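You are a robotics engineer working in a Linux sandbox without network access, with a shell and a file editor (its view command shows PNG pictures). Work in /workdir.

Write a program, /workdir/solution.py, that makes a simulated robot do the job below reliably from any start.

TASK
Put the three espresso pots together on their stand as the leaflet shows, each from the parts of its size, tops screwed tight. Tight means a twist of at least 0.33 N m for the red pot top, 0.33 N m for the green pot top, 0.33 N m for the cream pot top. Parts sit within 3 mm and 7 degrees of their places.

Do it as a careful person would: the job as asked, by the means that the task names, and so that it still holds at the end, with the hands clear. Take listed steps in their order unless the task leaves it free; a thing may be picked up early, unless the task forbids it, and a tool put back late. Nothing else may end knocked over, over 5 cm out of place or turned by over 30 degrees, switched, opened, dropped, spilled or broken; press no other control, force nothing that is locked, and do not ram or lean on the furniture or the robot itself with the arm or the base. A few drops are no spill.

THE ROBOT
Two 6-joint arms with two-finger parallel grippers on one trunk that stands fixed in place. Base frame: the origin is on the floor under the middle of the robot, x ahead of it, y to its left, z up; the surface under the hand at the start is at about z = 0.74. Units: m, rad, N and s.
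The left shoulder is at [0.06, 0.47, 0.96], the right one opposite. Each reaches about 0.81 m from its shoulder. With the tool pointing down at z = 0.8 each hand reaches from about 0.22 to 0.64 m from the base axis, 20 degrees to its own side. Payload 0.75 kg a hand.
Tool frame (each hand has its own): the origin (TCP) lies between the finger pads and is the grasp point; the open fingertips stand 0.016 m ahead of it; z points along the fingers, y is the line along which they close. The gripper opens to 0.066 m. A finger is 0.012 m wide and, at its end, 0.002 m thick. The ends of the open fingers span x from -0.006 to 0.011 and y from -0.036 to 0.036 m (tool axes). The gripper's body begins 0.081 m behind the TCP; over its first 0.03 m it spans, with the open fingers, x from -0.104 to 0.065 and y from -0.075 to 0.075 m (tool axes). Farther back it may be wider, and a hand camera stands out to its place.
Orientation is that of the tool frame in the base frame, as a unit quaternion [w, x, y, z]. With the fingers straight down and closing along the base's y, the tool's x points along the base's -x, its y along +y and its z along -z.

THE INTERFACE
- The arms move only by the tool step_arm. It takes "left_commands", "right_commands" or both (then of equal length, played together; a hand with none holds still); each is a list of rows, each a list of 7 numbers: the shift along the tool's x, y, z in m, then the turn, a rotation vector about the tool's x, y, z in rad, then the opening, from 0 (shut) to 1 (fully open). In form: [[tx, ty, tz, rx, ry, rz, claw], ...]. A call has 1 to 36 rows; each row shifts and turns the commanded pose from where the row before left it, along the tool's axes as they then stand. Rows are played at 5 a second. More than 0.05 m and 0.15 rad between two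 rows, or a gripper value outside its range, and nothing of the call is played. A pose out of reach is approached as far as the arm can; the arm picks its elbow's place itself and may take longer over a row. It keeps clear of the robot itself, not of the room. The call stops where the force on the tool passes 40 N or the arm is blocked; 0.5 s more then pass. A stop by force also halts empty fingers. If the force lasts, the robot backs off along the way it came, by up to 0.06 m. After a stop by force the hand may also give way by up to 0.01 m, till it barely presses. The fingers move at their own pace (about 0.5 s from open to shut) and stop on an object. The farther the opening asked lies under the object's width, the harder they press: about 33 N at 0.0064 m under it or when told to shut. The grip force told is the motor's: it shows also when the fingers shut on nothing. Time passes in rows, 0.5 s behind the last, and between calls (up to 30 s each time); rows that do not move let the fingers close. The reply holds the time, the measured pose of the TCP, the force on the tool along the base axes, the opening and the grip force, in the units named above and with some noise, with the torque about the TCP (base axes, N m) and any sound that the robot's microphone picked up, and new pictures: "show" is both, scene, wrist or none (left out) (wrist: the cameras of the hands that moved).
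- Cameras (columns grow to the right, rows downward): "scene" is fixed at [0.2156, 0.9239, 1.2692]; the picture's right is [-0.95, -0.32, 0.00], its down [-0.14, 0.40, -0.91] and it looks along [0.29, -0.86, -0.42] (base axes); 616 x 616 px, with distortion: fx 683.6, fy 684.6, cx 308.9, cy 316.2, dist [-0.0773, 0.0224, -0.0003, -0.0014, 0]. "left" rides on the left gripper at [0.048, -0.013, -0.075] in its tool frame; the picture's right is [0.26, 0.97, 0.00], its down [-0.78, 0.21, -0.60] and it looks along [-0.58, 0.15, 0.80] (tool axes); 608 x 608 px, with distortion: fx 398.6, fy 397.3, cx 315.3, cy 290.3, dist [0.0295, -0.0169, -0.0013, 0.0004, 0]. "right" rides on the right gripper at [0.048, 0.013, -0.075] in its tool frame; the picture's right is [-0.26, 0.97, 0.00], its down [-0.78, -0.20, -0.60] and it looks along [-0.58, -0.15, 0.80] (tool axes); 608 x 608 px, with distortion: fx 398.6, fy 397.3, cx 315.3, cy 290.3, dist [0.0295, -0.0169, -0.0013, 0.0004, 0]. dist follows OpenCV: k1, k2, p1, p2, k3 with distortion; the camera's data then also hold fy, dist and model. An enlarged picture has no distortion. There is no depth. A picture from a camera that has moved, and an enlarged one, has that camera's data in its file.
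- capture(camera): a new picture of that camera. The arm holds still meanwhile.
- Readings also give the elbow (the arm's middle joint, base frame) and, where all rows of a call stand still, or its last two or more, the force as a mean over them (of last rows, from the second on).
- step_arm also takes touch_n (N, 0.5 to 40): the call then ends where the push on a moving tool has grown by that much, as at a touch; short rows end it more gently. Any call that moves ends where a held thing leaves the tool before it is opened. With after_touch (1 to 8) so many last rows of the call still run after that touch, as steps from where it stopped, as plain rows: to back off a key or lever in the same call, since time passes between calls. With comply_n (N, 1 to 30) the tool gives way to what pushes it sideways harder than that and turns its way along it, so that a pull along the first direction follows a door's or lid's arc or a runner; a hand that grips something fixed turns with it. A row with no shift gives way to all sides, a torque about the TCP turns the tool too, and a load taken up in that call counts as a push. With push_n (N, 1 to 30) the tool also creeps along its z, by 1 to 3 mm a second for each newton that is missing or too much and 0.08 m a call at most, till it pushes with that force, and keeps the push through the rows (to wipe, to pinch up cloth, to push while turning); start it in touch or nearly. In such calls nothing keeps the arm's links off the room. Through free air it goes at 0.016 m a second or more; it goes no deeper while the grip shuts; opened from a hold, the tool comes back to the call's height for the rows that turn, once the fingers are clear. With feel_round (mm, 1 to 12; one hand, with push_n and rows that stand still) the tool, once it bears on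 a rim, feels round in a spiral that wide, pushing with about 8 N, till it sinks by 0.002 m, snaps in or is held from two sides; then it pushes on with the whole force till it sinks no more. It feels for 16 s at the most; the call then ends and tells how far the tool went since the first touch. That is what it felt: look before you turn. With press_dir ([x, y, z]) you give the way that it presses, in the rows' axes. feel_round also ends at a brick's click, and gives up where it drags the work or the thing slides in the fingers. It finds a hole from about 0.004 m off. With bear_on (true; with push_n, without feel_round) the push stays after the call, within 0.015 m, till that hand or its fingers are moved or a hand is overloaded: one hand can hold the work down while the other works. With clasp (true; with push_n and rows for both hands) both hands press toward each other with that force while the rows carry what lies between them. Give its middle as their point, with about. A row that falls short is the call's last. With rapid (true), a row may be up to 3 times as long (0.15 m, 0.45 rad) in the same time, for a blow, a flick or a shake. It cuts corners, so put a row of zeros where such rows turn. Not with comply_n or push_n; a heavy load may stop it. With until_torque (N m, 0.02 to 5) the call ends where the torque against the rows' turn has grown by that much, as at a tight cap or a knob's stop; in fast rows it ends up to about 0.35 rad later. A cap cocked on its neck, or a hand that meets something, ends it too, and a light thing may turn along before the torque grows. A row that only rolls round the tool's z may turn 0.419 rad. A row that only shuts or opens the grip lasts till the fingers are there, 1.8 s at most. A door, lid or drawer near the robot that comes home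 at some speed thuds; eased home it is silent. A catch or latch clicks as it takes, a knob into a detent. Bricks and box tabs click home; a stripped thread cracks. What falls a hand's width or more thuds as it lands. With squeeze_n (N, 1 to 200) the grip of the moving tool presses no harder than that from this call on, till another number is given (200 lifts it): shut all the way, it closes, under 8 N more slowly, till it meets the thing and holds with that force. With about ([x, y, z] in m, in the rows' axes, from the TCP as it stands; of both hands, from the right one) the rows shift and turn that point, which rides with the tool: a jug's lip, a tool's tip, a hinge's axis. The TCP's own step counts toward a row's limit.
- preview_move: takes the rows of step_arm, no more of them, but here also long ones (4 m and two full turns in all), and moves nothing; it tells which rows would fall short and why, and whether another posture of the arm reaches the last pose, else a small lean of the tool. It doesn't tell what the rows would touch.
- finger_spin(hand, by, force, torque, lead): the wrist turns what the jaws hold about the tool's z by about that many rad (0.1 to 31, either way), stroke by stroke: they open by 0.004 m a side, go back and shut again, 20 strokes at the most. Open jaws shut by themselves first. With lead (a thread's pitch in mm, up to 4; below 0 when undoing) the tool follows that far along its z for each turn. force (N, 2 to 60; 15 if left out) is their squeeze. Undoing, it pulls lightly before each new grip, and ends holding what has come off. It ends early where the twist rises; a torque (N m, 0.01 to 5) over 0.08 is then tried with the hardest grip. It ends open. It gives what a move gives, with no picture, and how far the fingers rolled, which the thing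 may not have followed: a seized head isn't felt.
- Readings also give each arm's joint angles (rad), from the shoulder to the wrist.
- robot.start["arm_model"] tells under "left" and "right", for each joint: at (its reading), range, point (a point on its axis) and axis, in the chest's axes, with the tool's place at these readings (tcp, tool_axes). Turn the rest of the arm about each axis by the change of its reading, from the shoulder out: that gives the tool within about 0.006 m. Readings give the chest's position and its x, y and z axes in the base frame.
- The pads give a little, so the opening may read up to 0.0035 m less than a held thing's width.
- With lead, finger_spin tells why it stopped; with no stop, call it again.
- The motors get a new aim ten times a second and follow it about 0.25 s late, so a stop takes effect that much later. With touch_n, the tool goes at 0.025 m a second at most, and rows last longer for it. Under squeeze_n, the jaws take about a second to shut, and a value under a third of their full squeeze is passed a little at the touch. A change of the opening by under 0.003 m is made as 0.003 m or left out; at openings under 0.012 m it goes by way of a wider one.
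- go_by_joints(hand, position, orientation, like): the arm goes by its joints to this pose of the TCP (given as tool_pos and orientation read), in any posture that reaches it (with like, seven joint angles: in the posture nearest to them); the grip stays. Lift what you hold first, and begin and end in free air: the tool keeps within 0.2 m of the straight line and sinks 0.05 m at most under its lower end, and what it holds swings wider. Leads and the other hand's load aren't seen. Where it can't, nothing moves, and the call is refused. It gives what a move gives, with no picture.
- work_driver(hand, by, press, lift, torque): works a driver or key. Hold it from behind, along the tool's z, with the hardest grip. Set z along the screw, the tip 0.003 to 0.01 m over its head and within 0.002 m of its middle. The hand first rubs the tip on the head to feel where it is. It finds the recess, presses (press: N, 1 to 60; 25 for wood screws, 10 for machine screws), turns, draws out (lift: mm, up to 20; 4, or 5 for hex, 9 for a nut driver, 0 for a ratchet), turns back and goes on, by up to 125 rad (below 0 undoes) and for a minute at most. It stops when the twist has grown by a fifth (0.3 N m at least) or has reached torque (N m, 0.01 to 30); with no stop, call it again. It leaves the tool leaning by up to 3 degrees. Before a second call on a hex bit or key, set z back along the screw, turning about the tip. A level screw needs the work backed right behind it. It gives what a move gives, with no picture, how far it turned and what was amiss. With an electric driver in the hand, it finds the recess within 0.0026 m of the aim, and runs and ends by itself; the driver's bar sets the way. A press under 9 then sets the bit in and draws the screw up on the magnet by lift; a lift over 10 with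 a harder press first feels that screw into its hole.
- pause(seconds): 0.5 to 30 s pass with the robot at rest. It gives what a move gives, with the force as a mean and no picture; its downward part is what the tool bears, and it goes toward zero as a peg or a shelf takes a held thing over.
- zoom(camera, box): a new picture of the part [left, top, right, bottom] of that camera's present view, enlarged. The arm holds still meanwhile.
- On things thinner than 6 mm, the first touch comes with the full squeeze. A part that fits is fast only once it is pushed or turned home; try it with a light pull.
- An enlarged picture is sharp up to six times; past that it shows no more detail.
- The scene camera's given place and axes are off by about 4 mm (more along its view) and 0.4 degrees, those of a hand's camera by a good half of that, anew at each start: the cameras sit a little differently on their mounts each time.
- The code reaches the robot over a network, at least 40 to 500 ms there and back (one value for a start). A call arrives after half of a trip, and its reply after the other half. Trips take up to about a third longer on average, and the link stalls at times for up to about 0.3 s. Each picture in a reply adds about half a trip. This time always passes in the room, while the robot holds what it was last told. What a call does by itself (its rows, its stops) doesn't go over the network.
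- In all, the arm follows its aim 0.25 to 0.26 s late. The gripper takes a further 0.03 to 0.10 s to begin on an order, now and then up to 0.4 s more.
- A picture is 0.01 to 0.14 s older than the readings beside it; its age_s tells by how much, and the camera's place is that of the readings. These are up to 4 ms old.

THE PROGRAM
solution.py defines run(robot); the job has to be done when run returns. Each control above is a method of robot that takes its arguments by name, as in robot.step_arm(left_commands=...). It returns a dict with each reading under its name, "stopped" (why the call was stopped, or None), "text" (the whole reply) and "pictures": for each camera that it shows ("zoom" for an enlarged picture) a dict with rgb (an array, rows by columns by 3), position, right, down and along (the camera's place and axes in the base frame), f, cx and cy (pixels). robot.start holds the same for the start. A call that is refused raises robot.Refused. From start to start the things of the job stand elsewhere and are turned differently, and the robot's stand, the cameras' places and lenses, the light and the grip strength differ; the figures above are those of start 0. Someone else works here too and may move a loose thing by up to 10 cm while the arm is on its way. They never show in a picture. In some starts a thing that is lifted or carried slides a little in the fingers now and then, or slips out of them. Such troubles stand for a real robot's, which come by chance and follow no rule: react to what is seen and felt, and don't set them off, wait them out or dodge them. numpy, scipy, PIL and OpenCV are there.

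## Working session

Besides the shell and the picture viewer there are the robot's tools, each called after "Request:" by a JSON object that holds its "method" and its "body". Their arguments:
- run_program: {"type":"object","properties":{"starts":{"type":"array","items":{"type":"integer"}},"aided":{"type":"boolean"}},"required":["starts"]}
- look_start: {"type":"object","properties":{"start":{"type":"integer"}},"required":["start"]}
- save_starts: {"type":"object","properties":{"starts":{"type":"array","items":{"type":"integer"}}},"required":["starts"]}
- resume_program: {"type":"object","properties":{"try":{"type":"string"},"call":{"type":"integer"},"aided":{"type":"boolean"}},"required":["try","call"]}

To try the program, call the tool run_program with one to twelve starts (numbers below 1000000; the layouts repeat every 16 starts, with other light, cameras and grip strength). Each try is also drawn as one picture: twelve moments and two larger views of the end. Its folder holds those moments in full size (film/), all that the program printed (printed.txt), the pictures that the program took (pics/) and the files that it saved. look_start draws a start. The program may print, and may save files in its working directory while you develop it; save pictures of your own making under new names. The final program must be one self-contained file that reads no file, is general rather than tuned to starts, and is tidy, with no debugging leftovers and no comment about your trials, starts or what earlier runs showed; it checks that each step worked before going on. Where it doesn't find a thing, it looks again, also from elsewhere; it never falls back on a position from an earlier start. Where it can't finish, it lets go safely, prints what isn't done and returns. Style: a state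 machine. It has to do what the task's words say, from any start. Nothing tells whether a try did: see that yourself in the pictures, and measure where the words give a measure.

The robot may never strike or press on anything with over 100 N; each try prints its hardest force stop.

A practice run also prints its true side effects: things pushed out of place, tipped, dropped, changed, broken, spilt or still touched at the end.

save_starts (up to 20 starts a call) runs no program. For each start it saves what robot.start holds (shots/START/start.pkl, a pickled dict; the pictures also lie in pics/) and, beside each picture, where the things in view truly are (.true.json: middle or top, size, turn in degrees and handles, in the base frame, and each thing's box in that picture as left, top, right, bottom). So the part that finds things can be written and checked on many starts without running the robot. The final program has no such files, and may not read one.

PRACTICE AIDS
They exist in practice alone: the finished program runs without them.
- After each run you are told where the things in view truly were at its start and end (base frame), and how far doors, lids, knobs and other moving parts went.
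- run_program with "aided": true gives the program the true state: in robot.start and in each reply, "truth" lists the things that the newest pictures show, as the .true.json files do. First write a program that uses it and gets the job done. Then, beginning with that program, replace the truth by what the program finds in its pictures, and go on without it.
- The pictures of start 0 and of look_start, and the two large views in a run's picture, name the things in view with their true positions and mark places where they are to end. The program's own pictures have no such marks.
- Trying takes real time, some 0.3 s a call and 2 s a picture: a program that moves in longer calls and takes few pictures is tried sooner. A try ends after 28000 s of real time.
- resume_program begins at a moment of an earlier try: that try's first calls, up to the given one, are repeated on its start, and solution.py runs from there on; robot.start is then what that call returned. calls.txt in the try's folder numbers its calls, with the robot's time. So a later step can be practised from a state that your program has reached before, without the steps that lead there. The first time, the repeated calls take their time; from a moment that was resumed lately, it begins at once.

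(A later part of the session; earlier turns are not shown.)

```bash
cd /workdir; cat src/50_hand.py src/60_plan.py
```

```text
# ---------------------------------------------------------------- an arm with its camera

class Hand(Arm):
    """An arm that looks with its camera."""

    def __init__(self, robot, side):
        super().__init__(robot, side)
        self.lens = robot.start["pictures"][side]
        self.sightings, self.parked = [], False
        self.load, self.load_pose = None, None

    def look(self, at=None, radius=None):
        """A new view; enlarged to this radius round a point, if one is given."""
        camera = self.pose() @ self.mount
        if at is None:
            picture = self.robot.capture(camera=self.side)["pictures"][self.side]
        else:
            whole = View(self.lens, camera)
            half = int(np.clip(radius * whole.scale(at), 60, whole.size.min() // 2))
            column, row = np.clip(whole.project(at), half, whole.size - half).astype(int).tolist()
            box = [column - half, row - half, column + half, row + half]
            picture = self.robot.zoom(camera=self.side, box=box)["pictures"]["zoom"]
        return self.view_of(picture)

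    def view_of(self, picture):
        view = View(picture, self.pose() @ self.mount)
        view.hand, view.joints = self, self.q.copy()
        view.cover([apply(self.pose(), hull) for hull in Fingers(self.opening).hulls()])
        return view

    def points(self):
        """Points of the fingers and of what they hold, in the tool frame."""
        held = [apply(self.load_pose, self.load.points())] if self.load else []
        return np.vstack([Fingers(self.claw * FULL_OPENING if self.claw else self.opening).points()] + held)

    def find_mount(self, picture):
        """Corrects the camera's place on the gripper by where it sees the fingers. True if it saw them well."""
        fingers, view = Fingers(self.opening), View(picture, self.mount)
        start = slid(fingers, np.eye(4), [view], 12 * MM)[0]
        fit = Fit(fingers, np.eye(4), [4 * MM] * 3 + [0.003] * 3, [view],
                  np.array([5, 4, 3, 2, 1, 0.6]) * MM, start=start)
        if fit.support > 0.6:
            self.mount = inverse(fit.pose) @ self.mount
        return fit.support > 0.6

    def facing(self, target, distance, orientation):
        """The tool pose in this orientation that has the target between the fingertips in the picture."""
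        eye = self.mount[:3, 3]
        pose = orientation.copy()
        pose[:3, 3] = target - orientation[:3, :3] @ (eye + distance * unit(Fingers.TIP + [6 * MM, 0, 0] - eye))
        return pose

    def heading_to(self, point):
        return np.arctan2(point[1] - self.shoulder[1], point[0] - self.shoulder[0])


class Calibration:
    """The errors of both arms, and the stand's place, from sightings of the stand."""

    OFFSETS = [12, 12, 12, 40, 40, 40]
    FLEX = [10] * 6
    BASE = [10, 5, 2, 3, 3, 1]
    MOUNT = [0.5, 0.3, 0.4, 1.5, 2, 1]
    SPREAD = np.array([OFFSETS, FLEX, BASE, MOUNT]) * 1e-3
    USUAL_FLEX = np.array([0, -5, -8, -6, 4, 0]) * 1e-3

    def __init__(self, hands, stand):
        self.hands, self.stand, self.first = hands, stand, stand
        self.mounts = [hand.mount for hand in hands]
        self.values = np.zeros(3 + 24 * len(hands))

    def add(self, view, fit):
        """Notes where the stand was relative to the camera, and how sure that is."""
        axes = np.kron(np.eye(2), view.pose[:3, :3])
        doubt = np.linalg.inv(fit.information + np.eye(6)) + np.diag([0.4 * MM] * 3 + [0.0015] * 3) ** 2
        weight = np.linalg.cholesky(np.linalg.inv(axes.T @ doubt @ axes)).T
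        view.hand.sightings.append((view.joints, inverse(view.pose) @ fit.pose, weight))

    def adopt(self, values):
        self.values = values
        self.stand = nudged(self.first, np.array([values[0], values[1], 0, 0, 0, values[2] * 4]) * 0.03)
        for hand, mount, own in zip(self.hands, self.mounts, values[3:].reshape(-1, 4, 6) * self.SPREAD):
            hand.offsets, hand.flex = own[0], own[1] + self.USUAL_FLEX
            hand.base = nudged(shift(*hand.shoulder), own[2]) @ shift(*-hand.shoulder)
            hand.mount = nudged(np.eye(4), own[3]) @ mount

    def misses(self, values):
        self.adopt(values)
        found = [values]
        for hand in self.hands:
            if hand.sightings:
                joints, seen, weights = map(np.array, zip(*hand.sightings))
                expected = inverse(hand.pose(joints) @ hand.mount) @ self.stand
                twist = Rotation.from_matrix(seen[:, :3, :3] @ np.swapaxes(expected[:, :3, :3], 1, 2)).as_rotvec()
                found.append((weights @ np.c_[seen[:, :3, 3] - expected[:, :3, 3], twist][..., None]).ravel())
        return np.concatenate(found)

    def solve(self):
        values = self.values
        for width in (100, 5, 3, 3):
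            misses = self.misses(values)
            slope = np.stack([self.misses(values + step) - misses for step in np.eye(len(values)) * 1e-5], 1) / 1e-5
            weights = np.where(np.arange(len(misses)) < len(values), 1, 1 / (1 + (misses / width) ** 2))
            values = values - np.linalg.solve(slope.T @ (slope * weights[:, None]), slope.T @ (weights * misses))
        self.adopt(values)


# ---------------------------------------------------------------- planning

Transfer = namedtuple("Transfer", "cost hand grasp place final")
Strokes = namedtuple("Strokes", "cost hand heading lean half")


def box_points(*spans):
    """Points on the faces of a box given in mm."""
    axes = [np.linspace(low, high, int((high - low) / 28) + 2) for low, high in spans]
    return np.array([point for point in itertools.product(*axes) if any(map(tuple.__contains__, spans, point))]) * MM


class Room:
    """Where everything is, and how well a hand can work there."""

    WALL, RACK, TALLEST, DETOUR = 0.88, 0.53, TABLE + 85 * MM, 1.8
    BODY = np.vstack([box_points((-24, 30), (-76, 76), (-104, -72)), box_points((45, 65), (-26, 26), (-92, -67)),
                      box_points((-110, -45), (-30, 30), (-142, -92)), box_points((-38, 36), (-38, 38), (-220, -125))])

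    def __init__(self):
        self.stand, self.seats, self.leaflet, self.bare, self.left_end = None, [], None, [], 0.58
        self.parts = {(kind, size): kind(size) for kind in STEPS + (Cup,) for size in range(3)}

    def known(self, *without):
        return [part for part in self.parts.values() if part.pose is not None and part not in without]

    def pot(self, size):
        """The parts of a pot that are in their places, from the bottom up."""
        return [self.parts[kind, size] for kind in STEPS if self.parts[kind, size].placed]

    def set_stand(self, pose):
        self.stand = pose
        self.seats = [Body(ring, pose @ shift(*seat)) for ring, seat in zip(Stand.RINGS, Stand.SEATS)]

    def seat_of(self, part):
        return self.parts[part.RESTS_ON, part.size] if part.RESTS_ON else self.seats[part.size]

    def place_of(self, part):
        """Where a part belongs: upright, on the axis of what takes it."""
        seat = self.seat_of(part)
        return shift(*apply(seat.pose, [0, 0, seat.shape.height])) @ shift(z=part.level) @ turn(Z, yaw_of(seat.pose))

    def clearance(self, points, without=()):
        """The least distance from each set of points to the wall, the rack beside the table, the leaflet and the parts."""
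        least = np.minimum(self.WALL - points[..., X], np.maximum(self.left_end - points[..., Y], self.RACK - points[..., X])).min(-1)
        if self.leaflet is not None:
            x, y, z = np.moveaxis(apply(inverse(self.leaflet @ Leaflet.FACE), points), -1, 0)
            least = np.minimum(least, np.max([-x, np.abs(y) - Leaflet.HALF_WIDTH, z - Leaflet.HEIGHT], 0).min(-1))
        for part in self.known(*without):
            close = (length(points - part.pose[:3, 3]) < 0.14).any(-1)
            if close.any():
                least[close] = np.minimum(least[close], part.distance(points[close]).min(-1))
        return least

    def hand_clearance(self, poses, opening, touched=(), floor=BOARD):
        """The clearance of a hand at each pose. The fingers may be near the touched parts and the floor."""
        fingers, body = apply(poses, Fingers(opening).points()), apply(poses, self.BODY)
        least = np.min([self.clearance(fingers, touched) + 3 * MM, self.clearance(body), body[..., Z].min(-1) - BOARD], 0)
        return np.where(fingers[..., Z].min(-1) < floor, -1, least)

    def effort(self, hand, poses, opening, touched=(), floor=BOARD):
        """How awkward each pose is for a hand: stretched, near a joint's end, or near things. Infinite if impossible."""
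        q = hand.joints(np.stack([poses, shift(z=30 * MM) @ poses]))
        margin, cost = hand.margin(q).min(0), np.full(len(poses), np.inf)
        able = margin > -0.01
        if able.any():
            gap = self.hand_clearance(poses[able], opening, touched, floor)
            cost[able] = (3 * np.maximum(1.3 - q[0, able, 2], 0) ** 2 + np.interp(margin[able], (-0.01, 0.04, 0.25), (5, 0.42, 0))
                          + 0.03 * length(q[0, able, 3::2]) + 0.02 * length((q[0, able] - hand.q)[:, 3::2])
                          + np.interp(gap / MM, (-2, 4, 16), (8, 0.75, 0), left=np.inf))
        return cost

    def taking(self, hand, part, pose, grasps):
        """The effort of each grasp (in the part's frame) of a part at a pose."""
        touched = [part] + [other for other in self.pot(part.size) if length(other.pose[:2, 3] - pose[:2, 3]) < 20 * MM]
        poses, floor = pose @ grasps, min(part.lowest(pose) - 2 * MM, BOARD + 8 * MM)
        return self.effort(hand, poses, part.width + 14 * MM, touched, floor) + 0.2 * part.unease(poses, 0.15, 0.3)

    def putting(self, hand, part, place, grasp, spins):
        """The least effort of bringing a part, held by a grasp, to a place, and the place turned accordingly."""
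        places = place @ turn(Z, spins)
        cost = self.taking(hand, part, place, turn(Z, spins) @ grasp)
        return cost.min(), places[cost.argmin()]

    def transfer(self, hand, part, pose, place, final, spins):
        """The easiest way for a hand to take a part from a pose to a place."""
        best, weight = Transfer(np.inf, hand, None, None, final), 1.5 if final else 1
        for pitch in sorted(part.PITCHES, key=abs):
            awkward = part.AWKWARD * pitch ** 2 + 0.2 * max(-pitch, 0)
            for grasps in part.grasps(pitch) if awkward < best.cost else ():
                cost = awkward + self.taking(hand, part, pose, grasps)
                if cost.min() < best.cost:
                    further, turned = self.putting(hand, part, place, grasps[cost.argmin()], spins)
                    if cost.min() + weight * further < best.cost:
                        best = Transfer(cost.min() + weight * further, hand, grasps[cost.argmin()], turned, final)
        return best

    def spots(self, part):
        """Free places, on the stand's deck or the bare table, at which a part can be set down on its way."""
        rings = np.array([ring.radius for ring in Stand.RINGS])
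        found = [self.stand @ shift(*spot) for spot in Stand.SPOTS
                 if not lying(part.pose) and (length(Stand.SEATS - spot) - rings).min() > part.shape.radius + 2 * MM]
        found = [pose for pose in found if not near(self.known(part), pose, 60 * MM)]
        for pose in self.bare:
            if len(found) < 8 and all(length(pose[:2, 3] - other[:2, 3]) > 0.07 for other in found):
                found += [] if near(self.known(part), pose, 0.11) else [pose]
        return found

    def route(self, hands, part):
        """The next transfer of a part: to its place or, where that is much easier, to a spot for a new grip."""
        place = self.place_of(part)
        best = min((self.transfer(hand, part, part.pose, place, True, part.SPINS) for hand in hands), key=lambda way: way.cost)
        spots = self.spots(part)
        stops = [(spot, part.SPINS) for spot in spots]
        if lying(part.pose):
            stops += [(spot @ turn(Z, spin) @ resting, [0])
                      for spot in spots[:4] for spin in SPINS[::2] for resting in part.restings()[:1]]
        detour = self.DETOUR + 0.5 * part.TIPPY
        for stop, spins in stops if best.cost > detour + 0.5 else ():
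            way = min((self.transfer(hand, part, part.pose, stop, False, spins) for hand in hands), key=lambda way: way.cost)
            for hand in hands if way.cost + detour < best.cost else ():
                cost = way.cost + detour + self.transfer(hand, part, way.place, place, True, part.SPINS).cost
                best = way._replace(cost=cost) if cost < best.cost else best
        return best

    def strokes(self, hands, top):
        """The easiest way to turn a top with the fingers spread inside its rim."""
        ways = []
        for hand, lean, aside in itertools.product(hands, np.arange(0, 0.9, 0.05), (0, -0.2, 0.2)):
            way = Strokes(0, hand, hand.heading_to(top.pose[:3, 3]) + aside, lean, np.clip(0.2 / (lean + 0.01), 0.42, 0.9))
            cost = self.effort(hand, top.spread(way, np.linspace(-1, 1, 5)), top.span, self.pot(top.size))
            ways.append(way._replace(cost=cost.max() + 0.6 * lean ** 2 + abs(aside)))
        return min(ways, key=lambda way: way.cost)

    def pinch(self, hand, boiler, way):
        """The easiest tool pose for a pinch of a boiler's neck that closes along a way."""
        found = []
        for pitch in np.arange(-4, 10) / 10:
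            poses = shift(z=5.5 * MM) @ boiler.pose @ boiler.grasps(pitch)[0]
            cost = self.effort(hand, poses, FULL_OPENING, self.pot(boiler.size))
            cost += pitch ** 2 + 4 * (1 - np.abs(poses[:, :2, Y] @ way))
            found.append((cost.min(), poses[cost.argmin()]))
        return min(found, key=lambda one: one[0])[1]

    def sighting(self, hand, target, distance, heading, lean, twist=np.eye(4)):
        """A free tool pose that faces a target, leant no more than it needs to be; None if there is none."""
        for farther, more in itertools.product((1, 1.3), np.arange(0, 1.15, 0.05)):
            pose = hand.facing(target, distance * farther, tool_down(heading, lean + more) @ twist)
            pose[Y, 3], pose[Z, 3] = min(pose[Y, 3], self.left_end - 0.13), max(pose[Z, 3], TABLE + 0.13)
            if hand.margin(hand.joints(pose)) > 0.1 and self.hand_clearance(pose[None], FULL_OPENING)[0] > 20 * MM:
                return pose
        return None

    def vantage(self, hand, pose, part, thing, hiders=()):
        """A tool pose a little above this one, from which the camera sees much of a thing, for the work on a part."""
        offsets = np.array(list(itertools.product((-50, -25, 0, 25, 50), (-50, -25, 0, 25, 50), (20, 45, 70)))) * MM
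        poses = np.array([shift(*offset) for offset in offsets]) @ pose
        points = np.vstack([hand.points(), self.BODY])
        gaps = np.minimum(*(self.clearance(apply(ends, points), [hand.load]) for ends in (poses, (poses + pose) / 2)))
        able = (hand.margin(hand.joints(poses)) > 0.02) & (gaps > min(gaps.max(), 8 * MM) - MM)
        view, best, most = hand.view_of(hand.lens), shift(z=20 * MM) @ pose, 0
        favours = (1 - 3 * length(offsets)) * 0.6 ** part.unease(poses, 30 * MM, 0.3)
        for tool, favour in zip(poses[able], favours[able]):
            view.pose = tool @ hand.mount
            load = [Body(hand.load.shape, tool @ hand.load_pose)] if hand.load else []
            slant = length(unit(view.eye - apply(thing.pose, [0, 0, thing.shape.height]))[:2])
            pixels = Outline(thing.shape, thing.pose, view, load + list(hiders)).pixels
            worth = np.clip(np.minimum(pixels, view.size - pixels).min(1) / 60, 0, 1).sum() * favour * min(1, 0.5 + slant)
            best, most = (tool, worth) if worth > most else (best, most)
        return best

    def path(self, hand, pose):
        """The lowest joint path to a pose that keeps clear of what is known, and above what may be unknown."""
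        shares = np.linspace(0, 1, 41)[:, None]
        line = hand.q + (hand.joints(pose) - hand.q) * np.clip(1.4 * shares - 0.2, 0, 1)
        hump = np.clip(4 * np.minimum(shares, 1 - shares), 0, 1)
        points, best, least = np.vstack([hand.points(), self.BODY]), None, np.inf
        for lift, fold in sorted(itertools.product((0, 0.05, 0.1, 0.15, 0.2, 0.3, 0.4, 0.55, 0.7), (0, 0.25, 0.5)), key=sum):
            path = np.clip(line + hump * [0, -lift - fold / 2, fold, 0, -fold / 2, 0], *JOINT_RANGE)
            poses = hand.pose(path)
            swept, tools = apply(poses, points), poses[:, :3, 3]
            gaps = np.stack([self.clearance(swept, [hand.load]), swept[..., Z].min(-1) - self.TALLEST])
            wanted = np.minimum(*(gaps[:, [end]] - 2 * MM + 0.3 * length(tools - tools[end]) for end in (0, -1)))
            lack = (np.minimum(wanted, (15 if hand.load else 35) * MM) - gaps).max()
            best, least = (path, lack) if lack < least else (best, least)
            if least <= 0:
                break
        return np.vstack([hand.q, best])
```

```bash
cd /workdir; sed -n 1,300p src/70_job.py
```

```text
# ---------------------------------------------------------------- the job

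def way_out(pose):
    """The way nearest to straight up along which open fingers leave what is between them."""
    return unit(np.array([0, 0, 1.0]) - pose[Z, Y] * pose[:3, Y])


class Job:
    """The state machine. Each state is a method that does one step, checks it, and names the next state."""

    PATIENCE = 8
    SIGHTINGS = [(0.33, 0, 0, 0), (0.25, 0.1, -1, 0), (0.22, 0.4, -2.2, 0), (0.22, 0.35, 0, 0.3), (0.22, 0.8, 0, 0),
                 (0.22, 0.35, 0, -0.3), (0.25, 0.1, 1, 0), (0.22, 0.4, 2.2, 0)]
    SURVEY = np.array([(0.32, 0.08), (0.32, 0.3), (0.32, 0.54), (0.48, 0.44), (0.48, 0.18), (0.62, 0.08), (0.62, 0.32),
                       (0.62, 0.56), (0.76, 0.44), (0.76, 0.2)])
    CORNERS = np.array([(0.255, -0.72), (0.86, 0.66)])
    THREAD_LEAD, THREAD_DEPTH, TIGHT, AMPLE_TURN = 2.5 * MM / (2 * np.pi), 5 * MM, 0.33, 18.5

    def __init__(self, robot):
        self.robot, self.room = robot, Room()
        self.hands = [Hand(robot, side) for side in ("left", "right")]
        self.steps = [self.room.parts[kind, size] for kind in STEPS for size in range(3)]
        self.state, self.setbacks = "calibrate", 0
        self.hand, self.part, self.way = self.hands[0], None, None
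        self.origin, self.station, self.sighted = None, None, None
        self.looks, self.lowerings, self.span, self.inside = 0, 0, 0.0, False

    def step(self):
        try:
            self.state = getattr(self, self.state)()
        except (Trouble, self.robot.Refused) as trouble:
            self.note(f"In state {self.state}: {trouble}")
            self.state = {"recover": "finish", "finish": None}.get(self.state, "recover")

    # ------------------------------------------------------------ helpers

    def note(self, setback):
        """Tells of a setback, and remembers where the hand was, so that the next try differs."""
        print(setback)
        (self.part or self).setbacks += 1
        if self.part:
            self.part.failures.append(self.hand.pose())

    def park(self, hand):
        if not hand.parked:
            hand.open_to(FULL_OPENING)
            hand.follow(self.room.path(hand, shift(0.3, -0.47 * hand.mirror, 1.03) @ tool_down(0)))
            hand.parked = True

    def travel(self, hand, pose):
        """Takes a hand through free air to a pose, with the other one out of its way."""
        self.park(self.hands[hand is self.hands[0]])
        self.hand, hand.parked = hand, False
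        hand.follow(self.room.path(hand, pose), speed=0.65 if hand.load else 1, rest=1)

    def overlook(self, places, distance, aside=0.0):
        """Views from above of some places on the table, each by the hand on that side."""
        views = []
        for place in sorted(places, key=lambda place: (place[Y] < 0) != (self.hand.side == "right")):
            hand, target = self.hands[int(place[Y] < 0)], np.r_[place[:2], TABLE]
            pose = self.room.sighting(hand, target, distance, 0.6 * hand.heading_to(target) + aside * hand.mirror, -0.25)
            if pose is not None:
                hand.open_to(FULL_OPENING)
                self.travel(hand, pose)
                views.append(hand.look())
        return views

    def search(self, views, low, high):
        """Looks in the views for all parts that have no pose."""
        for view in views:
            view.cover([apply(self.room.leaflet, Leaflet.CORNERS)])
        wanted = [part for part in self.room.parts.values() if part.pose is None and (part in self.steps or not self.part)]
        area = Area(np.maximum(low, self.CORNERS[0]), np.minimum(high, self.CORNERS[1]))
        Search(views, area).find(wanted, self.room.known())
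        self.room.left_end = max([self.room.left_end] + [part.pose[Y, 3] + 0.13 for part in self.room.known()])

    def look_at(self, part):
        return self.hand.look(apply(part.pose, [0, 0, part.shape.height * 0.6]), part.shape.radius + 28 * MM)

    def overhead(self, hand, part):
        """A tool pose for a steep look at a part; None if the hand has none."""
        middle = apply(part.pose, part.middle)
        return self.room.sighting(hand, middle, 0.28, hand.heading_to(middle), -0.2)

    def examine(self, part, view):
        """Measures a loose part anew. False if it isn't there."""
        fit = examined(part, view, near(self.room.known(part), part.pose, 70 * MM))
        perched = part.lowest(fit.pose) > TABLE + 25 * MM and not part.placed
        least = part.LEAST + (0.05 if lying(fit.pose) else -0.1 if perched else -0.05)
        found = fit.support > least and part.lowest(fit.pose) > TABLE - 7 * MM
        if found:
            part.pose = part.oriented(fit.pose, [view])
        return found

    def hiders(self, thing):
        return near(self.room.known(thing), thing.pose, 0.2)

    def measure_seat(self):
        """Measures what takes the part anew, and with it the rest of that pot."""
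        seat, pot = self.room.seat_of(self.part), self.room.pot(self.part.size)
        view = self.look_at(seat)
        for reach in (4 * MM, 12 * MM):
            fit = seat_fit(seat, view, self.hiders(seat), reach)
            if fit.support > 0.35:
                move = fit.pose @ inverse(seat.pose)
                for thing in {seat, *pot}:
                    thing.pose = move @ thing.pose
                return
        raise Trouble(f"the place of the {self.part.name} is not seen")

    def measure_load(self, least=0.0):
        """Measures how the part lies in the fingers; a change under the least is left out."""
        hand, part = self.hand, self.part
        part.pose = hand.pose() @ hand.load_pose
        fit = held_fit(part, self.look_at(part), hand.pose())
        if fit.support < 0.25:
            raise Trouble(f"the {part.name} is not seen in the fingers")
        if length(apply(fit.pose, part.points()) - apply(part.pose, part.points())).mean() > least:
            part.pose, hand.load_pose = fit.pose, inverse(hand.pose()) @ fit.pose

    def delivery(self):
        """The tool pose that has the held part at its place."""
        place = self.way.place
        if self.way.final:
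            place = self.room.place_of(self.part)
            place = place @ turn(Z, self.part.SPINS[np.abs(wrapped(self.part.SPINS + yaw_of(place) - yaw_of(self.way.place))).argmin()])
        return place @ inverse(self.hand.load_pose)

    def reach(self, pose, point, height):
        """Brings the open fingers down round something from a height."""
        hand, above = self.hand, shift(*height * way_out(pose)) @ pose
        hand.glide(above, speed=0.4)
        hand.settle(above, point, across=1 * MM, along=2.5 * MM, tries=5)
        hand.glide(pose, speed=0.15)
        hand.settle(pose, point, across=1 * MM, along=0.8 * MM, tries=5)

    def shut(self, squeeze):
        """Shuts the fingers; a part that shifts between them as they close may stop the call."""
        try:
            self.hand.grip(0, squeeze_n=squeeze)
        except Trouble:
            self.hand.grip(0)

    def draw_in(self):
        """Draws the fingers together inside a top, and checks that they have come off its wall."""
        opening = max(self.span - 19 * MM, 14 * MM)
        for rest in (1, 8):
            self.hand.grip(opening, rest)
            if self.hand.opening < opening + 6 * MM:
                return
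        raise Trouble(f"the fingers are caught in the {self.part.name}")

    def let_go(self):
        """Frees the fingers from what they are round or in, and lifts them off it."""
        hand = self.hand
        hand.load = None
        if self.inside:
            self.draw_in()
        else:
            hand.grip(max(hand.opening + 9 * MM, 13 * MM))
        hand.withdraw(30 * MM * way_out(hand.pose()), speed=0.3)
        self.inside = False

    def holds(self):
        return self.hand.opening > max(1.5 * MM, 0.5 * self.part.width)

    # ------------------------------------------------------------ getting to know the room

    def calibrate(self):
        """Finds the stand, and learns from sightings of it how the arms and cameras truly sit."""
        for hand in self.hands:
            hand.synchronise()
            self.park(hand)
            hand.find_mount(self.robot.capture(camera=hand.side)["pictures"][hand.side])
        middle, picture = np.array([0.5, 0, TABLE]), self.robot.capture(camera="scene")["pictures"]["scene"]
        fit = find_stand(View(picture, camera_pose(picture)), middle)
        fit = fit or next(filter(None, (find_stand(view, middle) for view in self.overlook([(0.5, 0.1), (0.5, -0.1)], 0.42))), None)
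        if fit is None:
            raise Trouble("the stand is not seen")
        calibration = Calibration(self.hands, shift(*fit.pose[:2, 3], TABLE) @ turn(Z, yaw_of(fit.pose)))
        for hand, (distance, lean, roll, side) in itertools.product(self.hands, self.SIGHTINGS):
            target = calibration.stand[:3, 3]
            pose = self.room.sighting(hand, target, distance, hand.heading_to(target), lean, turn(X, side) @ turn(Z, roll))
            if pose is not None:
                self.travel(hand, pose)
                view = hand.look()
                start = slid(Stand(), calibration.stand, [view], 0.03 if hand.sightings else 0.06)[0]
                fit = Fit(Stand(), start, [0.02] * 3 + [0.06] * 3, [view], np.array([10, 7, 5, 3, 2, 1.5]) * MM)
                if fit.support > 0.45:
                    calibration.add(view, fit)
                    calibration.solve()
        if min(len(hand.sightings) for hand in self.hands) < 4:
            raise Trouble("the stand was not seen from enough sides")
        self.room.set_stand(calibration.stand)
        return "survey"

    def survey(self):
        """Looks over the whole table for the leaflet and the loose parts; again from elsewhere if one is missing."""
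        room = self.room
        before = {part: part.pose for part in self.steps if not part.placed}
        for part in before:
            part.pose = None
        for offset, distance, aside in (((0, 0), 0.42, 0), ((0.03, 0.05), 0.36, 0.7)):
            views = self.overlook([*(self.SURVEY + offset), *((self.SURVEY + offset) * [1, -1])], distance, aside)
            room.leaflet = find_leaflet(views, room.stand) if room.leaflet is None else room.leaflet
            if room.leaflet is not None:
                self.search(views, *self.CORNERS)
                room.bare = room.bare or bare_spots(views)
                if all(part.pose is not None for part in self.steps):
                    break
            views.clear()
        for part, pose in before.items():
            part.pose = pose if part.pose is None else part.pose
        if room.leaflet is None:
            raise Trouble("the leaflet is not seen")
        for size in range(3):
            cup, basket = room.parts[Cup, size], room.parts[Basket, size]
            if cup.pose is None and basket.pose is not None and not basket.placed and not lying(basket.pose):
                cup.pose = shift(*basket.pose[:2, 3], BOARD) if basket.pose[Z, 3] > TABLE + 5 * MM else None
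        return "choose"

    def locate(self):
        """Looks for a part round the spot where it was last. One that was lost at its place may sit there after all."""
        part, place = self.part, self.room.place_of(self.part)
        part.lost_at, part.pose = apply(part.pose, part.middle), None
        offsets = np.array([(-0.06, 0), (0.03, 0.07), (0.03, -0.07)]) @ turn(Z, part.setbacks)[:2, :2]
        views = self.overlook(part.lost_at[:2] + offsets, 0.33)
        if views:
            self.search(views, part.lost_at[:2] - 0.2, part.lost_at[:2] + 0.2)
        if part.pose is None and length((part.lost_at - place[:3, 3])[:2]) < 35 * MM and self.looks < 3:
            part.pose, self.station = place, None
            return "verify"
        return "choose"

    # ------------------------------------------------------------ moving a part

    def choose(self):
        """Takes the leaflet's next step, for the pots not given up: a missing part first, else the least troubled one."""
        lost = {part.size for part in self.steps if part.setbacks > self.PATIENCE}
        due = [part for part in self.steps if part.size not in lost and not (part.placed and part.tight)]
        if not due:
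            return "finish"
        self.part = min((part for part in due if type(part) is type(due[0])),
                        key=lambda part: (part.pose is not None, part.setbacks // 3))
        self.looks, self.station, self.sighted = 0, None, None
        if self.part.pose is None:
            self.part.setbacks += self.PATIENCE // 2
            return "survey"
        if self.part.placed:
            return "enter"
        self.way = self.room.route(self.hands, self.part)
        if self.way.cost == np.inf:
            self.note(f"No hand can take the {self.part.name} where it is seen.")
            return "locate"
        return "approach"

    def unsighted(self):
        """Whether the part will hide its place once it is held, and the hand has not measured that place yet."""
        return isinstance(self.part, Top) and self.way.final and self.sighted is not self.way.hand

    def sight(self):
        """Measures the part's place with the empty hand, turned as it will bring the part."""
        part, hand, room, seat = self.part, self.way.hand, self.room, self.room.seat_of(self.part)
        hand.open_to(FULL_OPENING)
        self.travel(hand, room.vantage(hand, self.way.place @ self.way.grasp, part, seat, room.pot(part.size)[1:]))
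        self.measure_seat()
        self.sighted = hand
        return "approach"

    def close_vantage(self):
        """A tool pose over the grasp from which the camera sees the part."""
        part, hand, pose = self.part, self.way.hand, self.part.pose @ self.way.grasp
        hand.open_to(part.width + 14 * MM)
        return self.room.vantage(hand, shift(*part.over() * way_out(pose)) @ pose, part, part)

    def approach(self):
        """Measures the part from close by with the hand turned as it will take it; or from above, if that view is poor."""
        if self.unsighted():
            return "sight"
        part, hand, pose, steep = self.part, self.way.hand, self.close_vantage(), None
        if unit((pose @ hand.mount)[:3, 3] - apply(part.pose, part.middle))[Z] < 0.45 or part.setbacks % 2:
            steep = self.overhead(hand, part)
        self.travel(hand, pose if steep is None else steep)
        if not self.examine(part, self.look_at(part)):
            self.note(f"The {part.name} is not where it was.")
            return "locate"
        part.pose, self.looks = part.levelled(part.pose), self.looks + 1
        self.way = self.room.route(self.hands if self.looks < 3 else [hand], part)
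        if self.way.cost == np.inf:
            raise Trouble(f"no hand can take the {part.name}")
        turned = steep is None and length(between(pose, part.pose @ self.way.grasp)[3:]) > 0.4
        if self.unsighted() or self.looks < 4 and (self.way.hand is not hand or turned):
            return "approach"
        return "take" if steep is None else "align"

    def align(self):
        """Corrects a measure from above by a look with the hand turned as it will take the part."""
        part = self.part
```

```bash
cd /workdir; sed -n 301,504p src/70_job.py; cat dev.py; cat ds.py; cat build.sh
```

```text
        self.travel(self.hand, self.close_vantage())
        fit = flat_fit(part, self.look_at(part), near(self.room.known(part), part.pose, 70 * MM))
        if fit.support < 0.15:
            self.note(f"The {part.name} is no longer seen.")
            return "locate"
        part.pose = part.levelled(fit.pose) if fit.support > 0.3 else part.pose
        return "take"

    def take(self):
        """Grips the part, checks its width, and lifts it."""
        part, hand = self.part, self.hand
        self.reach(part.pose @ self.way.grasp, Fingers.TIP, part.over())
        self.shut(part.SQUEEZE)
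        if not self.holds() or not -3.5 * MM < hand.opening - part.width < part.SLACK * MM:
            raise Trouble(f"the fingers did not close on the {part.name} as they should")
        if part.HOLD:
            self.shut(part.HOLD)
        pads = Fingers.TIP - [0, 0, part.bite]
        hand.load, hand.load_pose, self.origin = part, inverse(hand.pose()) @ part.pose, part.pose
        hand.load_pose[Y, 3] -= apply(hand.load_pose @ self.way.grasp, pads)[Y]
        lifts = np.array([shift(z=height * MM) for height in (20, 35, 50, 65, 80)])
        gaps = self.room.clearance(apply(lifts @ hand.pose(), hand.points()), [part])
        hand.withdraw(lifts[np.argmax(gaps >= min(8 * MM, gaps.max())), :3, 3], speed=0.3)
        return "carry"

    def carry(self):
        """Brings the part over its place, and measures both from there."""
        part, hand, room = self.part, self.hand, self.room
        pose = shift(z=part.hover()) @ self.delivery()
        seat, measuring = room.seat_of(part), self.way.final and not self.sighted
        others = [other for other in room.pot(part.size) if other is not seat]
        self.travel(hand, room.vantage(hand, pose, part, seat, others) if measuring else shift(z=20 * MM) @ pose)
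        if not self.holds():
            raise Trouble(f"the {part.name} has slipped out")
        self.measure_load()
        if measuring:
            self.measure_seat()
        self.lowerings = 0
        return "lower"

    def lower(self):
        """Lines the part up, lowers it as far as the fingers allow, and lets go; or lifts it again if it is held up."""
        part, hand = self.part, self.hand
        entry, stop = (part.ENTRY * MM, part.STOP * MM) if self.way.final else (4 * MM, (1 if part.TIPPY else -1) * MM)
        hand.glide(*(shift(z=height) @ self.delivery() for height in (part.hover(), entry + 3 * MM)), speed=0.3, rest=1)
        self.measure_load(1 * MM)
        pose, point = self.delivery(), apply(hand.load_pose, [0, 0, part.nose * self.way.final])
        spare = (1 if stop < entry else 0.5) * MM
        ready = hand.settle(shift(z=entry + spare) @ pose, point, along=2 * spare + 0.8 * MM, tries=12, lifting=False)
        if stop < entry:
            ready = hand.sink(shift(z=stop) @ pose, point)
        self.lowerings += 1
        if not ready and self.lowerings < 3:
            return "lower"
        part.pose = pose @ hand.load_pose
        self.let_go()
        self.station, self.looks = hand.pose(), 0
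        return "verify" if self.way.final else "choose"

    def verify(self):
        """Checks that the part sits in its place."""
        part, hand, room = self.part, self.way.hand, self.room
        place = room.place_of(part)
        part.pose, self.looks = shift(*place[:3, 3]) @ turn(Z, yaw_of(part.pose)), self.looks + 1
        pose = self.overhead(hand, part) if self.station is None or self.looks > 1 else None
        if pose is None:
            station = hand.pose() if self.station is None else self.station
            pose = room.vantage(hand, shift(z=-15 * MM) @ station, part, part, room.pot(part.size))
        self.travel(hand, pose)
        view = self.look_at(part)
        fit = placed_fit(part, view, self.hiders(part))
        if fit.support > part.LEAST - 0.05:
            part.pose = part.oriented(fit.pose, [view])
        elif not self.examine(part, view):
            self.note(f"The {part.name} is not seen in its place.")
            return "verify" if self.looks == 1 else "locate"
        miss = part.pose[:3, 3] - place[:3, 3]
        twisted = len(part.SPINS) < len(SPINS) and abs(wrapped(yaw_of(part.pose) - yaw_of(place), np.pi / 5)) > 6 * DEG
        if length(miss[:2]) < part.OFF_CENTRE * MM and miss[Z] < 2 * MM and tilt_of(part.pose) < 2.7 * DEG and not twisted:
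            part.pose, part.placed = shift(z=-miss[Z]) @ part.levelled(part.pose), True
            return "choose"
        self.note(f"The {part.name} does not sit well.")
        fits = room.parts[Boiler, part.size].width + length(miss[:2]) + 2 * MM < FULL_OPENING
        flat = isinstance(part, (Gasket, Disc)) and length(miss) < 8 * MM
        return "centre" if flat and fits and part.setbacks % 3 and part.setbacks <= self.PATIENCE else "choose"

    def centre(self):
        """Nudges a gasket or disc home, along its slope, by a light pinch of the boiler's neck."""
        hand, part, boiler = self.hand, self.part, self.room.parts[Boiler, self.part.size]
        miss = (part.pose - boiler.pose)[:2, 3]
        pose = self.room.pinch(hand, boiler, unit(part.pose[:2, Z] if tilt_of(part.pose) > 2 * DEG else miss))
        hand.open_to(FULL_OPENING)
        self.travel(hand, shift(z=35 * MM) @ pose)
        self.reach(shift(*miss / 2) @ pose, Fingers.TIP, 18 * MM)
        self.shut(6)
        self.let_go()
        self.station, self.looks = hand.pose(), 0
        return "verify"

    # ------------------------------------------------------------ screwing a top

    def enter(self):
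        """Puts the fingers into the top, and spreads them to feel its width."""
        top = self.part
        self.way = self.room.strokes(self.hands, top)
        if self.way.cost == np.inf:
            raise Trouble(f"no hand can turn the {top.name}")
        hand, hub = self.way.hand, top.hub(self.way.lean)
        hand.open_to(max(top.span - 20 * MM, 15 * MM))
        self.travel(hand, self.room.vantage(hand, shift(z=25 * MM) @ top.spread(self.way, 1), top, top))
        if not self.examine(top, self.look_at(top)):
            self.note(f"The {top.name} is not seen on its boiler.")
            top.placed, self.looks = False, 0
            return "locate"
        top.pose, top.drift = top.levelled(top.pose), 0.0
        top.turned, top.push = min(top.turned, self.AMPLE_TURN - 2.5), min(top.push, 20)
        self.inside, self.span = True, top.span
        self.reach(top.spread(self.way, 1), hub, 25 * MM)
        hand.grip(top.span + 2 * MM, rest=2, squeeze_n=200)
        self.span = hand.opening - np.clip(0.47 * (top.span + 2 * MM - hand.opening), 0, 3 * MM)
        return "stroke"

    def stroke(self):
        """Turns the top by one stroke and feels the twist. The push lets the boiler slip on the stand only when it is tight."""
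        top, hand, way = self.part, self.hand, self.way
        hub, poses, ahead = top.hub(way.lean), top.spread(way, np.linspace(1, -1, 9)), turn(Z, way.heading)[:3, X]
        offsets = np.array([shift(*share * top.drift * ahead) for share in np.linspace(0.4, 1, 9)])
        arc, pressed = hand.joints(poses), hand.joints(offsets @ poses)
        hand.press(arc[0], hub, (0, 0, 4, 8), self.span - 2 * MM)
        hand.press(pressed[0], hub, (12, top.push), self.span + 3 * MM)
        strain = hand.force
        hand.follow(pressed, speed=0.6, rest=1, point=hub, push=top.push)
        miss, strain = hand.miss(poses[-1], hub)[:3], max(strain, hand.force)
        if miss[Z] < -10 * MM:
            raise Trouble(f"the fingers have lost the {top.name}")
        top.twists.append(hand.twist)
        hand.press(arc[-1], hub, (8, 0), self.span - 2 * MM)
        self.draw_in()
        if top.turned * self.THREAD_LEAD < self.THREAD_DEPTH:
            top.pose = shift(z=-2 * way.half * self.THREAD_LEAD) @ top.pose
        top.turned += 2 * way.half
        if (top.rises()[-3:] > self.TIGHT + 0.03).sum() >= 2 or top.turned > self.AMPLE_TURN + 3 * (way.lean < 0.4):
            return "leave"
        top.drift = np.clip(top.drift + 0.6 * miss @ ahead, -8 * MM, 8 * MM)
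        if top.turned > 8 and top.push < 21 or top.turned > 13.5 and strain < 31:
            top.push = min(top.push + 3, 31)
        elif strain > 37:
            top.push -= 2
        hand.follow(np.vstack([hand.q, arc[::-1]]), rest=1)
        hand.settle(top.spread(way, 1), hub, across=1 * MM, along=2 * MM, tries=2)
        return "stroke"

    def leave(self):
        """Takes the fingers out, and checks that the top has gone down its thread and is tight."""
        top, hand = self.part, self.hand
        self.let_go()
        self.travel(hand, self.room.vantage(hand, shift(z=-15 * MM) @ hand.pose(), top, top))
        if not self.examine(top, self.look_at(top)):
            raise Trouble(f"the {top.name} is not seen")
        depth = self.room.place_of(top)[Z, 3] - top.pose[Z, 3]
        twisted = top.rises()[-4:].max() > self.TIGHT or top.turned > self.AMPLE_TURN
        top.pose, top.tight = top.levelled(top.pose), depth > 3 * MM and twisted
        if not top.tight:
            self.note(f"The {top.name} is not tight yet.")
            top.setbacks, top.placed = top.setbacks + 2, depth > 0.5 * MM
            top.turned, top.twists = max(depth, 0) / self.THREAD_LEAD, []
        return "choose"

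    # ------------------------------------------------------------ setbacks, and the end

    def recover(self):
        """Frees the hand after a setback, keeping hold of a part if it still can go on with it."""
        hand, part, lately = self.hand, self.part, self.hand.lately
        hand.read(self.robot.pause(seconds=1))
        hand.synchronise()
        if hand.load and self.holds():
            hand.withdraw([0, 0, 20 * MM])
            if part.setbacks > self.PATIENCE:
                self.way = self.way._replace(place=self.origin, final=False)
            if part.setbacks <= self.PATIENCE + 2:
                return "carry"
        if hand.load and not self.holds():
            part.pose, hand.load, self.looks = hand.pose(lately) @ hand.load_pose, None, 0
            hand.withdraw([0, 0, 30 * MM])
            return "locate"
        if part is None:
            return "finish" if self.setbacks > 2 else "calibrate" if self.room.stand is None else "survey"
        self.let_go()
        return "choose"

    def finish(self):
        """Takes the hands clear, and tells what is not done."""
        for part in self.steps:
            if not (part.placed and part.tight):
                print(f"Not done: the {part.name} is not {'tight' if part.placed else 'in its place'}.")
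        for hand in sorted(self.hands, key=lambda hand: hand is not self.hand):
            if hand is not self.hand or not self.inside:
                self.park(hand)


def run(robot):
    job = Job(robot)
    while job.state:
        job.step()


import json as _json, pickle as _pickle, time as _time, traceback as _tb
np.set_printoptions(precision=4, suppress=True, linewidth=200)
SZ={'small':0,'medium':1,'large':2,'red':0,'green':1,'cream':2}
class Rec:
    """dev wrapper: logs calls and saves pictures under the call number"""
    def __init__(s, robot, n=0):
        s.robot=robot; s.n=n; s.start=robot.start; s.Refused=robot.Refused; s.log=open('log.jsonl','w'); s.truth={}
        s.note(robot.start)
    def note(s,r):
        for t in r.get('truth',[]) or []:
            w=t['name'].split()
            s.truth[(w[-1],SZ.get(w[0]))]=dict(t,n=s.n)
    def __getattr__(s,name):
        def call(**kw):
            s.n+=1
            r=getattr(s.robot,name)(**kw); s.note(r)
            d={k:v for k,v in r.items() if k not in('pictures','text','chest axes','chest position')}
            d.update(n=s.n,call=name,kw={k:(len(v) if 'commands' in k else v) for k,v in kw.items()})
            extra=[l for l in r.get('text','').split('\n') if l and not l.startswith(('left','right','chest','time'))]
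            if name not in('capture','zoom') and extra: d['text']=extra
            s.log.write(_json.dumps(d,default=str)+'\n'); s.log.flush()
            return r
        return call
def dump(name,obj): _pickle.dump(obj,open(name+'.pkl','wb'))
def savepic(robot,pic,name,**extra):
    d=dict(pic,**extra); d['rgb']=cv2.imencode('.png',pic['rgb'][...,::-1],[cv2.IMWRITE_PNG_COMPRESSION,1])[1].tobytes()
    dump('p%04d_%s'%(robot.n,name),d)
def mm(v): return np.round(np.asarray(v)*1e3,1).tolist()
def say(*a):
    with open('dev.txt','a') as f: print(*a,file=f)
def print(*a,file=None):
    if file: file.write(' '.join(map(str,a))+'\n')
    else: say('      >>',*a)
_send=Arm.send
def _logged(self,aims,**o):
    q0=self.q.copy()
    try: return _send(self,aims,**o)
    finally:
        with open('lag.jsonl','a') as f: f.write(_json.dumps([self.robot.n,self.side,len(aims),q0.tolist(),self.q.tolist(),self.aim.tolist(),0,self.rising.tolist(),self.opening])+'\n')
Arm.send=_logged
_view_of=Hand.view_of
def _saved(self,p):
    v=_view_of(self,p); v.n=self.robot.n
    if p is not self.lens: savepic(self.robot,p,self.side,side=self.side,q=self.q,opening=self.opening,pose=v.pose,tool=self.pose())
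    return v
Hand.view_of=_saved
class _P(_pickle.Pickler):
    def persistent_id(s,o):
        if isinstance(o,Rec): return 'robot'
        if isinstance(o,type) and globals().get(o.__name__) is o: return 'cls:'+o.__name__ if o.__module__==Job.__module__ or o in(Transfer,Strokes) else None
        if isinstance(o,np.ndarray) and o.shape==(608,608,3): return 'blank'
def checkpoint(robot,state,name=''):
    _P(open('ck%04d%s.pkl'%(robot.n,name),'wb')).dump((robot.n,robot.truth,state))
def restore(robot,path):
    class U(_pickle.Unpickler):
        def persistent_load(s,i): return robot if i=='robot' else np.zeros((608,608,3),np.uint8) if i=='blank' else globals()[i[4:]]
    robot.n,robot.truth,state=U(open('/workdir/runs/'+path,'rb')).load(); return state
def scenezoom(robot,at,r,name='scene'):
    p=robot.scene; v=View(p,camera_pose(p)); half=int(np.clip(r*v.scale(np.array(at)),51,300)); c,w=np.clip(v.project(np.array(at)),half,v.size-half).astype(int).tolist()
    Z_=robot.zoom(camera='scene',box=[c-half,w-half,c+half,w+half])['pictures']['zoom']
    cv2.imwrite('z%04d_%s.png'%(robot.n,name),Z_['rgb'][...,::-1])
_inch=Arm.inch
def _inch2(self,step,point,scale):
    a=apply(self.pose(),point); q=self.aim.copy(); _inch(self,step,point,scale)
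    with open('inch.txt','a') as f: print(self.robot.n,'want',mm(step[:3]),'got',mm(apply(self.pose(),point)-a),'dq',mm(self.aim-q),self.reply[self.side+'_force'],file=f)
Arm.inch=_inch2
_settle=Arm.settle
def _settle2(self,pose,point=(0,0,0),**k):
    n=self.robot.n; ok=_settle(self,pose,point,**k)
    if k.get('tries')==12: say('      settled',n,self.robot.n,ok,mm(-self.miss(pose,point)[:3]))
    elif not ok and k.get('tries')!=2: say('      unsettled',n,self.robot.n,mm(self.miss(pose,point)))
    return ok
Arm.settle=_settle2
_sink=Arm.sink
def _sink2(self,pose,point,**k):
    n=self.robot.n; left=_sink(self,pose,point,**k); say('      sink',n,self.robot.n,mm(-self.miss(pose,point)[:3]),'q',np.round(self.q,2)); return left
Arm.sink=_sink2
def _fitlog(name):
    f0=globals()[name]
    def f(part,view,*a):
        before=part.pose.copy(); fit=f0(part,view,*a); nm=getattr(part,'name','ring')
        if nm=='ring' and not isinstance(part.shape,Ring): return fit
        say('     ',name,getattr(view,'n',0),nm,'n%d sup %.2f'%(fit.count,fit.support),mm(between(before,fit.pose)[:3]),'tilt %.1f'%(tilt_of(fit.pose)/DEG))
        with open('fits.pkl','ab') as o: _pickle.dump((getattr(view,'n',0),name,nm,before,fit.pose,fit.support,[(x.local) for x in fit.outlines]),o)
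        return fit
    globals()[name]=f
for _n in('flat_fit','examined','held_fit','seat_fit','placed_fit'): _fitlog(_n)
def _true_offset(robot,job,part):
    T=robot.truth; k=(type(part).__name__.lower(),part.size)
    if k not in T: return ''
    t=T[k]; seat=job.room.seat_of(part)
    if part.RESTS_ON:
        u=T.get((part.RESTS_ON.__name__.lower(),part.size))
        if u is None: return ''
        ref=np.array(u['centre'])+[0,0,seat.shape.height/2+part.level]
    else:
        u=T['stand',None]; ref=apply(shift(*u['centre'][:2],TABLE)@turn(Z,u['yaw']*DEG),Stand.SEATS[part.size])
    return 'TRUE %s tilt %s yaw %s (%d)'%(mm(np.array(t['centre'])-[0,0,part.shape.height/2]-ref),t.get('tilt'),t.get('yaw'),t['n']-robot.n)
RESUME=None; STOP_AT=None; HOOK=None; FZ=[]
_follow=Arm.follow
def _follow2(self,*a,**k):
    _follow(self,*a,**k)
    if k.get('push'): Job.fz='%d/%d/%d'%(k['push'],self.reply[self.side+'_force'][2],self.force)
Arm.follow=_follow2; Job.fz=0
def run(robot):
    robot=Rec(robot); robot.scene=robot.start['pictures'].get('scene')
    job=restore(robot,RESUME) if RESUME else Job(robot)
    if HOOK and HOOK(job): return
    last=None
    while job.state:
        state,t0=job.state,_time.process_time()
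        if state!='stroke' or last!='stroke': checkpoint(robot,job,'_'+state)
        if STOP_AT and STOP_AT(job): break
        if state in('approach','enter'):
            w=job.way; say(robot.n,'==',state,job.part.name,*(('%s cost %.2f final %s pitch %.2f'%(w.hand.side,w.cost,w.final,np.arccos(-w.grasp[2,2])),'at',mm(job.part.pose[:3,3])) if state=='approach' else ()))
        elif state not in('choose','stroke'): say(robot.n,' ',state)
        try: job.step()
        except Exception: _tb.print_exc(); say(_tb.format_exc()); break
        last=state; dt=_time.process_time()-t0
        if dt>8: say('      cpu %.0f s'%dt)
        if job.state in('recover','locate'): say('      !!',job.state,job.hand.reply.get('stopped'),'open',mm(job.hand.opening))
        if state=='take' and job.hand.load: say('      open',mm(job.hand.opening),'of',mm(job.part.width))
        if state=='enter': say('      way',job.way.hand.side,np.round([job.way.cost,job.way.lean,job.way.half],2),'span',mm(job.span),'of',mm(job.part.span),'q',np.round(job.hand.q,2))
        if state=='stroke': t=robot.truth.get(('boiler',job.part.size),{}); FZ.append('%s:%.0f:%s,%s'%(job.fz,job.part.drift*1e3,int(t.get('yaw',0)),t.get('tilt')))
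        if state=='stroke' and job.state!='stroke': say('      fz',*FZ); FZ.clear()
        if state=='stroke' and job.state!='stroke': say('      twists',job.part.twists,'turned %.1f'%job.part.turned)
        if state in('verify','leave') and job.part.pose is not None: say('      offset',mm((job.part.pose-job.room.place_of(job.part))[:3,3]),job.state,job.part.placed,job.part.tight,_true_offset(robot,job,job.part))
        if state=='survey': say('      missing',[p.name for p in job.room.parts.values() if p.pose is None],'bare',len(job.room.bare))
    checkpoint(robot,job,'_end')
"""datasets: verify / sight / held cases"""
from pl import *
NAME.update(Lid='pot lid',Top='pot top')
def tname(p):
    k=type(p).__name__
    return '%s %s'%((('red','green','cream') if k in('Lid','Top') else SIZES)[p.size],NAME[k])
def build():
    D=[]
    for run in sorted(glob.glob('runs/043*')+glob.glob('runs/048_start5[17]')+glob.glob('runs/049*')+sum((glob.glob('runs/%s*'%a) for a in sys.argv[1:]),[])):
        L=truths(run); cks=sorted(glob.glob(run+'/ck*.pkl'),key=os.path.getmtime); P=picnums(run); F=fits(run)
        for c,nx in zip(cks,cks[1:]):
            st=c.split('_')[-1][:-4]
            if st not in('verify','sight','carry','lower','approach','align'): continue
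            n0=int(os.path.basename(c)[2:6]); n1=int(os.path.basename(nx)[2:6])
            ns=[k for k in P if n0<k<=n1]
            if not ns: continue
            n,_,j=U(open(c,'rb')).load(); p=j.part
            T=L[ns[0]][0]
            D.append(dict(run=run,ck=c,state=st,ns=ns,kind=type(p).__name__,size=p.size,T={k:v for k,v in T.items() if SIZES[p.size] in k or ('red','green','cream')[p.size] in k or 'stand' in k},
                          fits=[f[:6] for f in F if f[0] in ns]))
    pickle.dump(D,open('ds.pkl','wb'))
def jobof(d):
    j=U(open(d['ck'],'rb')).load()[2]
    for p in j.room.parts.values():
        q=type(p)(p.size); p.shape,p.held_shape=q.shape,q.held_shape
        for k,v in q.__dict__.items(): p.__dict__.setdefault(k,v)
    return j
def cases(state,*kinds): return [d for d in pickle.load(open('ds.pkl','rb')) if d['state']==state and (not kinds or d['kind'] in kinds)]
def tag(d): return '%s_%s/%d'%(d['run'][7],d['run'].split('start')[1],d['ns'][0])
def trel(d,j):
    """true offset of the part from its place, and true tilt"""
    p=j.part; T=d['T']; a=T.get(tname(p))
    if p.RESTS_ON is None:
        b=T.get('pot stand'); ref=apply(shift(*b[0][:2],TABLE)@turn(Z,b[3]*DEG),Stand.SEATS[p.size])+[0,0,p.shape.height/2]
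    else:
        seat=j.room.seat_of(p); b=T.get(tname(seat))
        if b is None or a is None: return None,None
        ref=b[0]+[0,0,seat.shape.height/2+p.level+p.shape.height/2]
    return (None,None) if a is None else ((a[0]-ref)*1e3,a[1])
if __name__=='__main__': build()
#!/bin/bash
# build.sh [extra files]: solution.py = src/* + extras
cd /workdir; cat src/*.py "$@" > solution.py; cat src/*.py > lib.py; python3 -m py_compile solution.py
```

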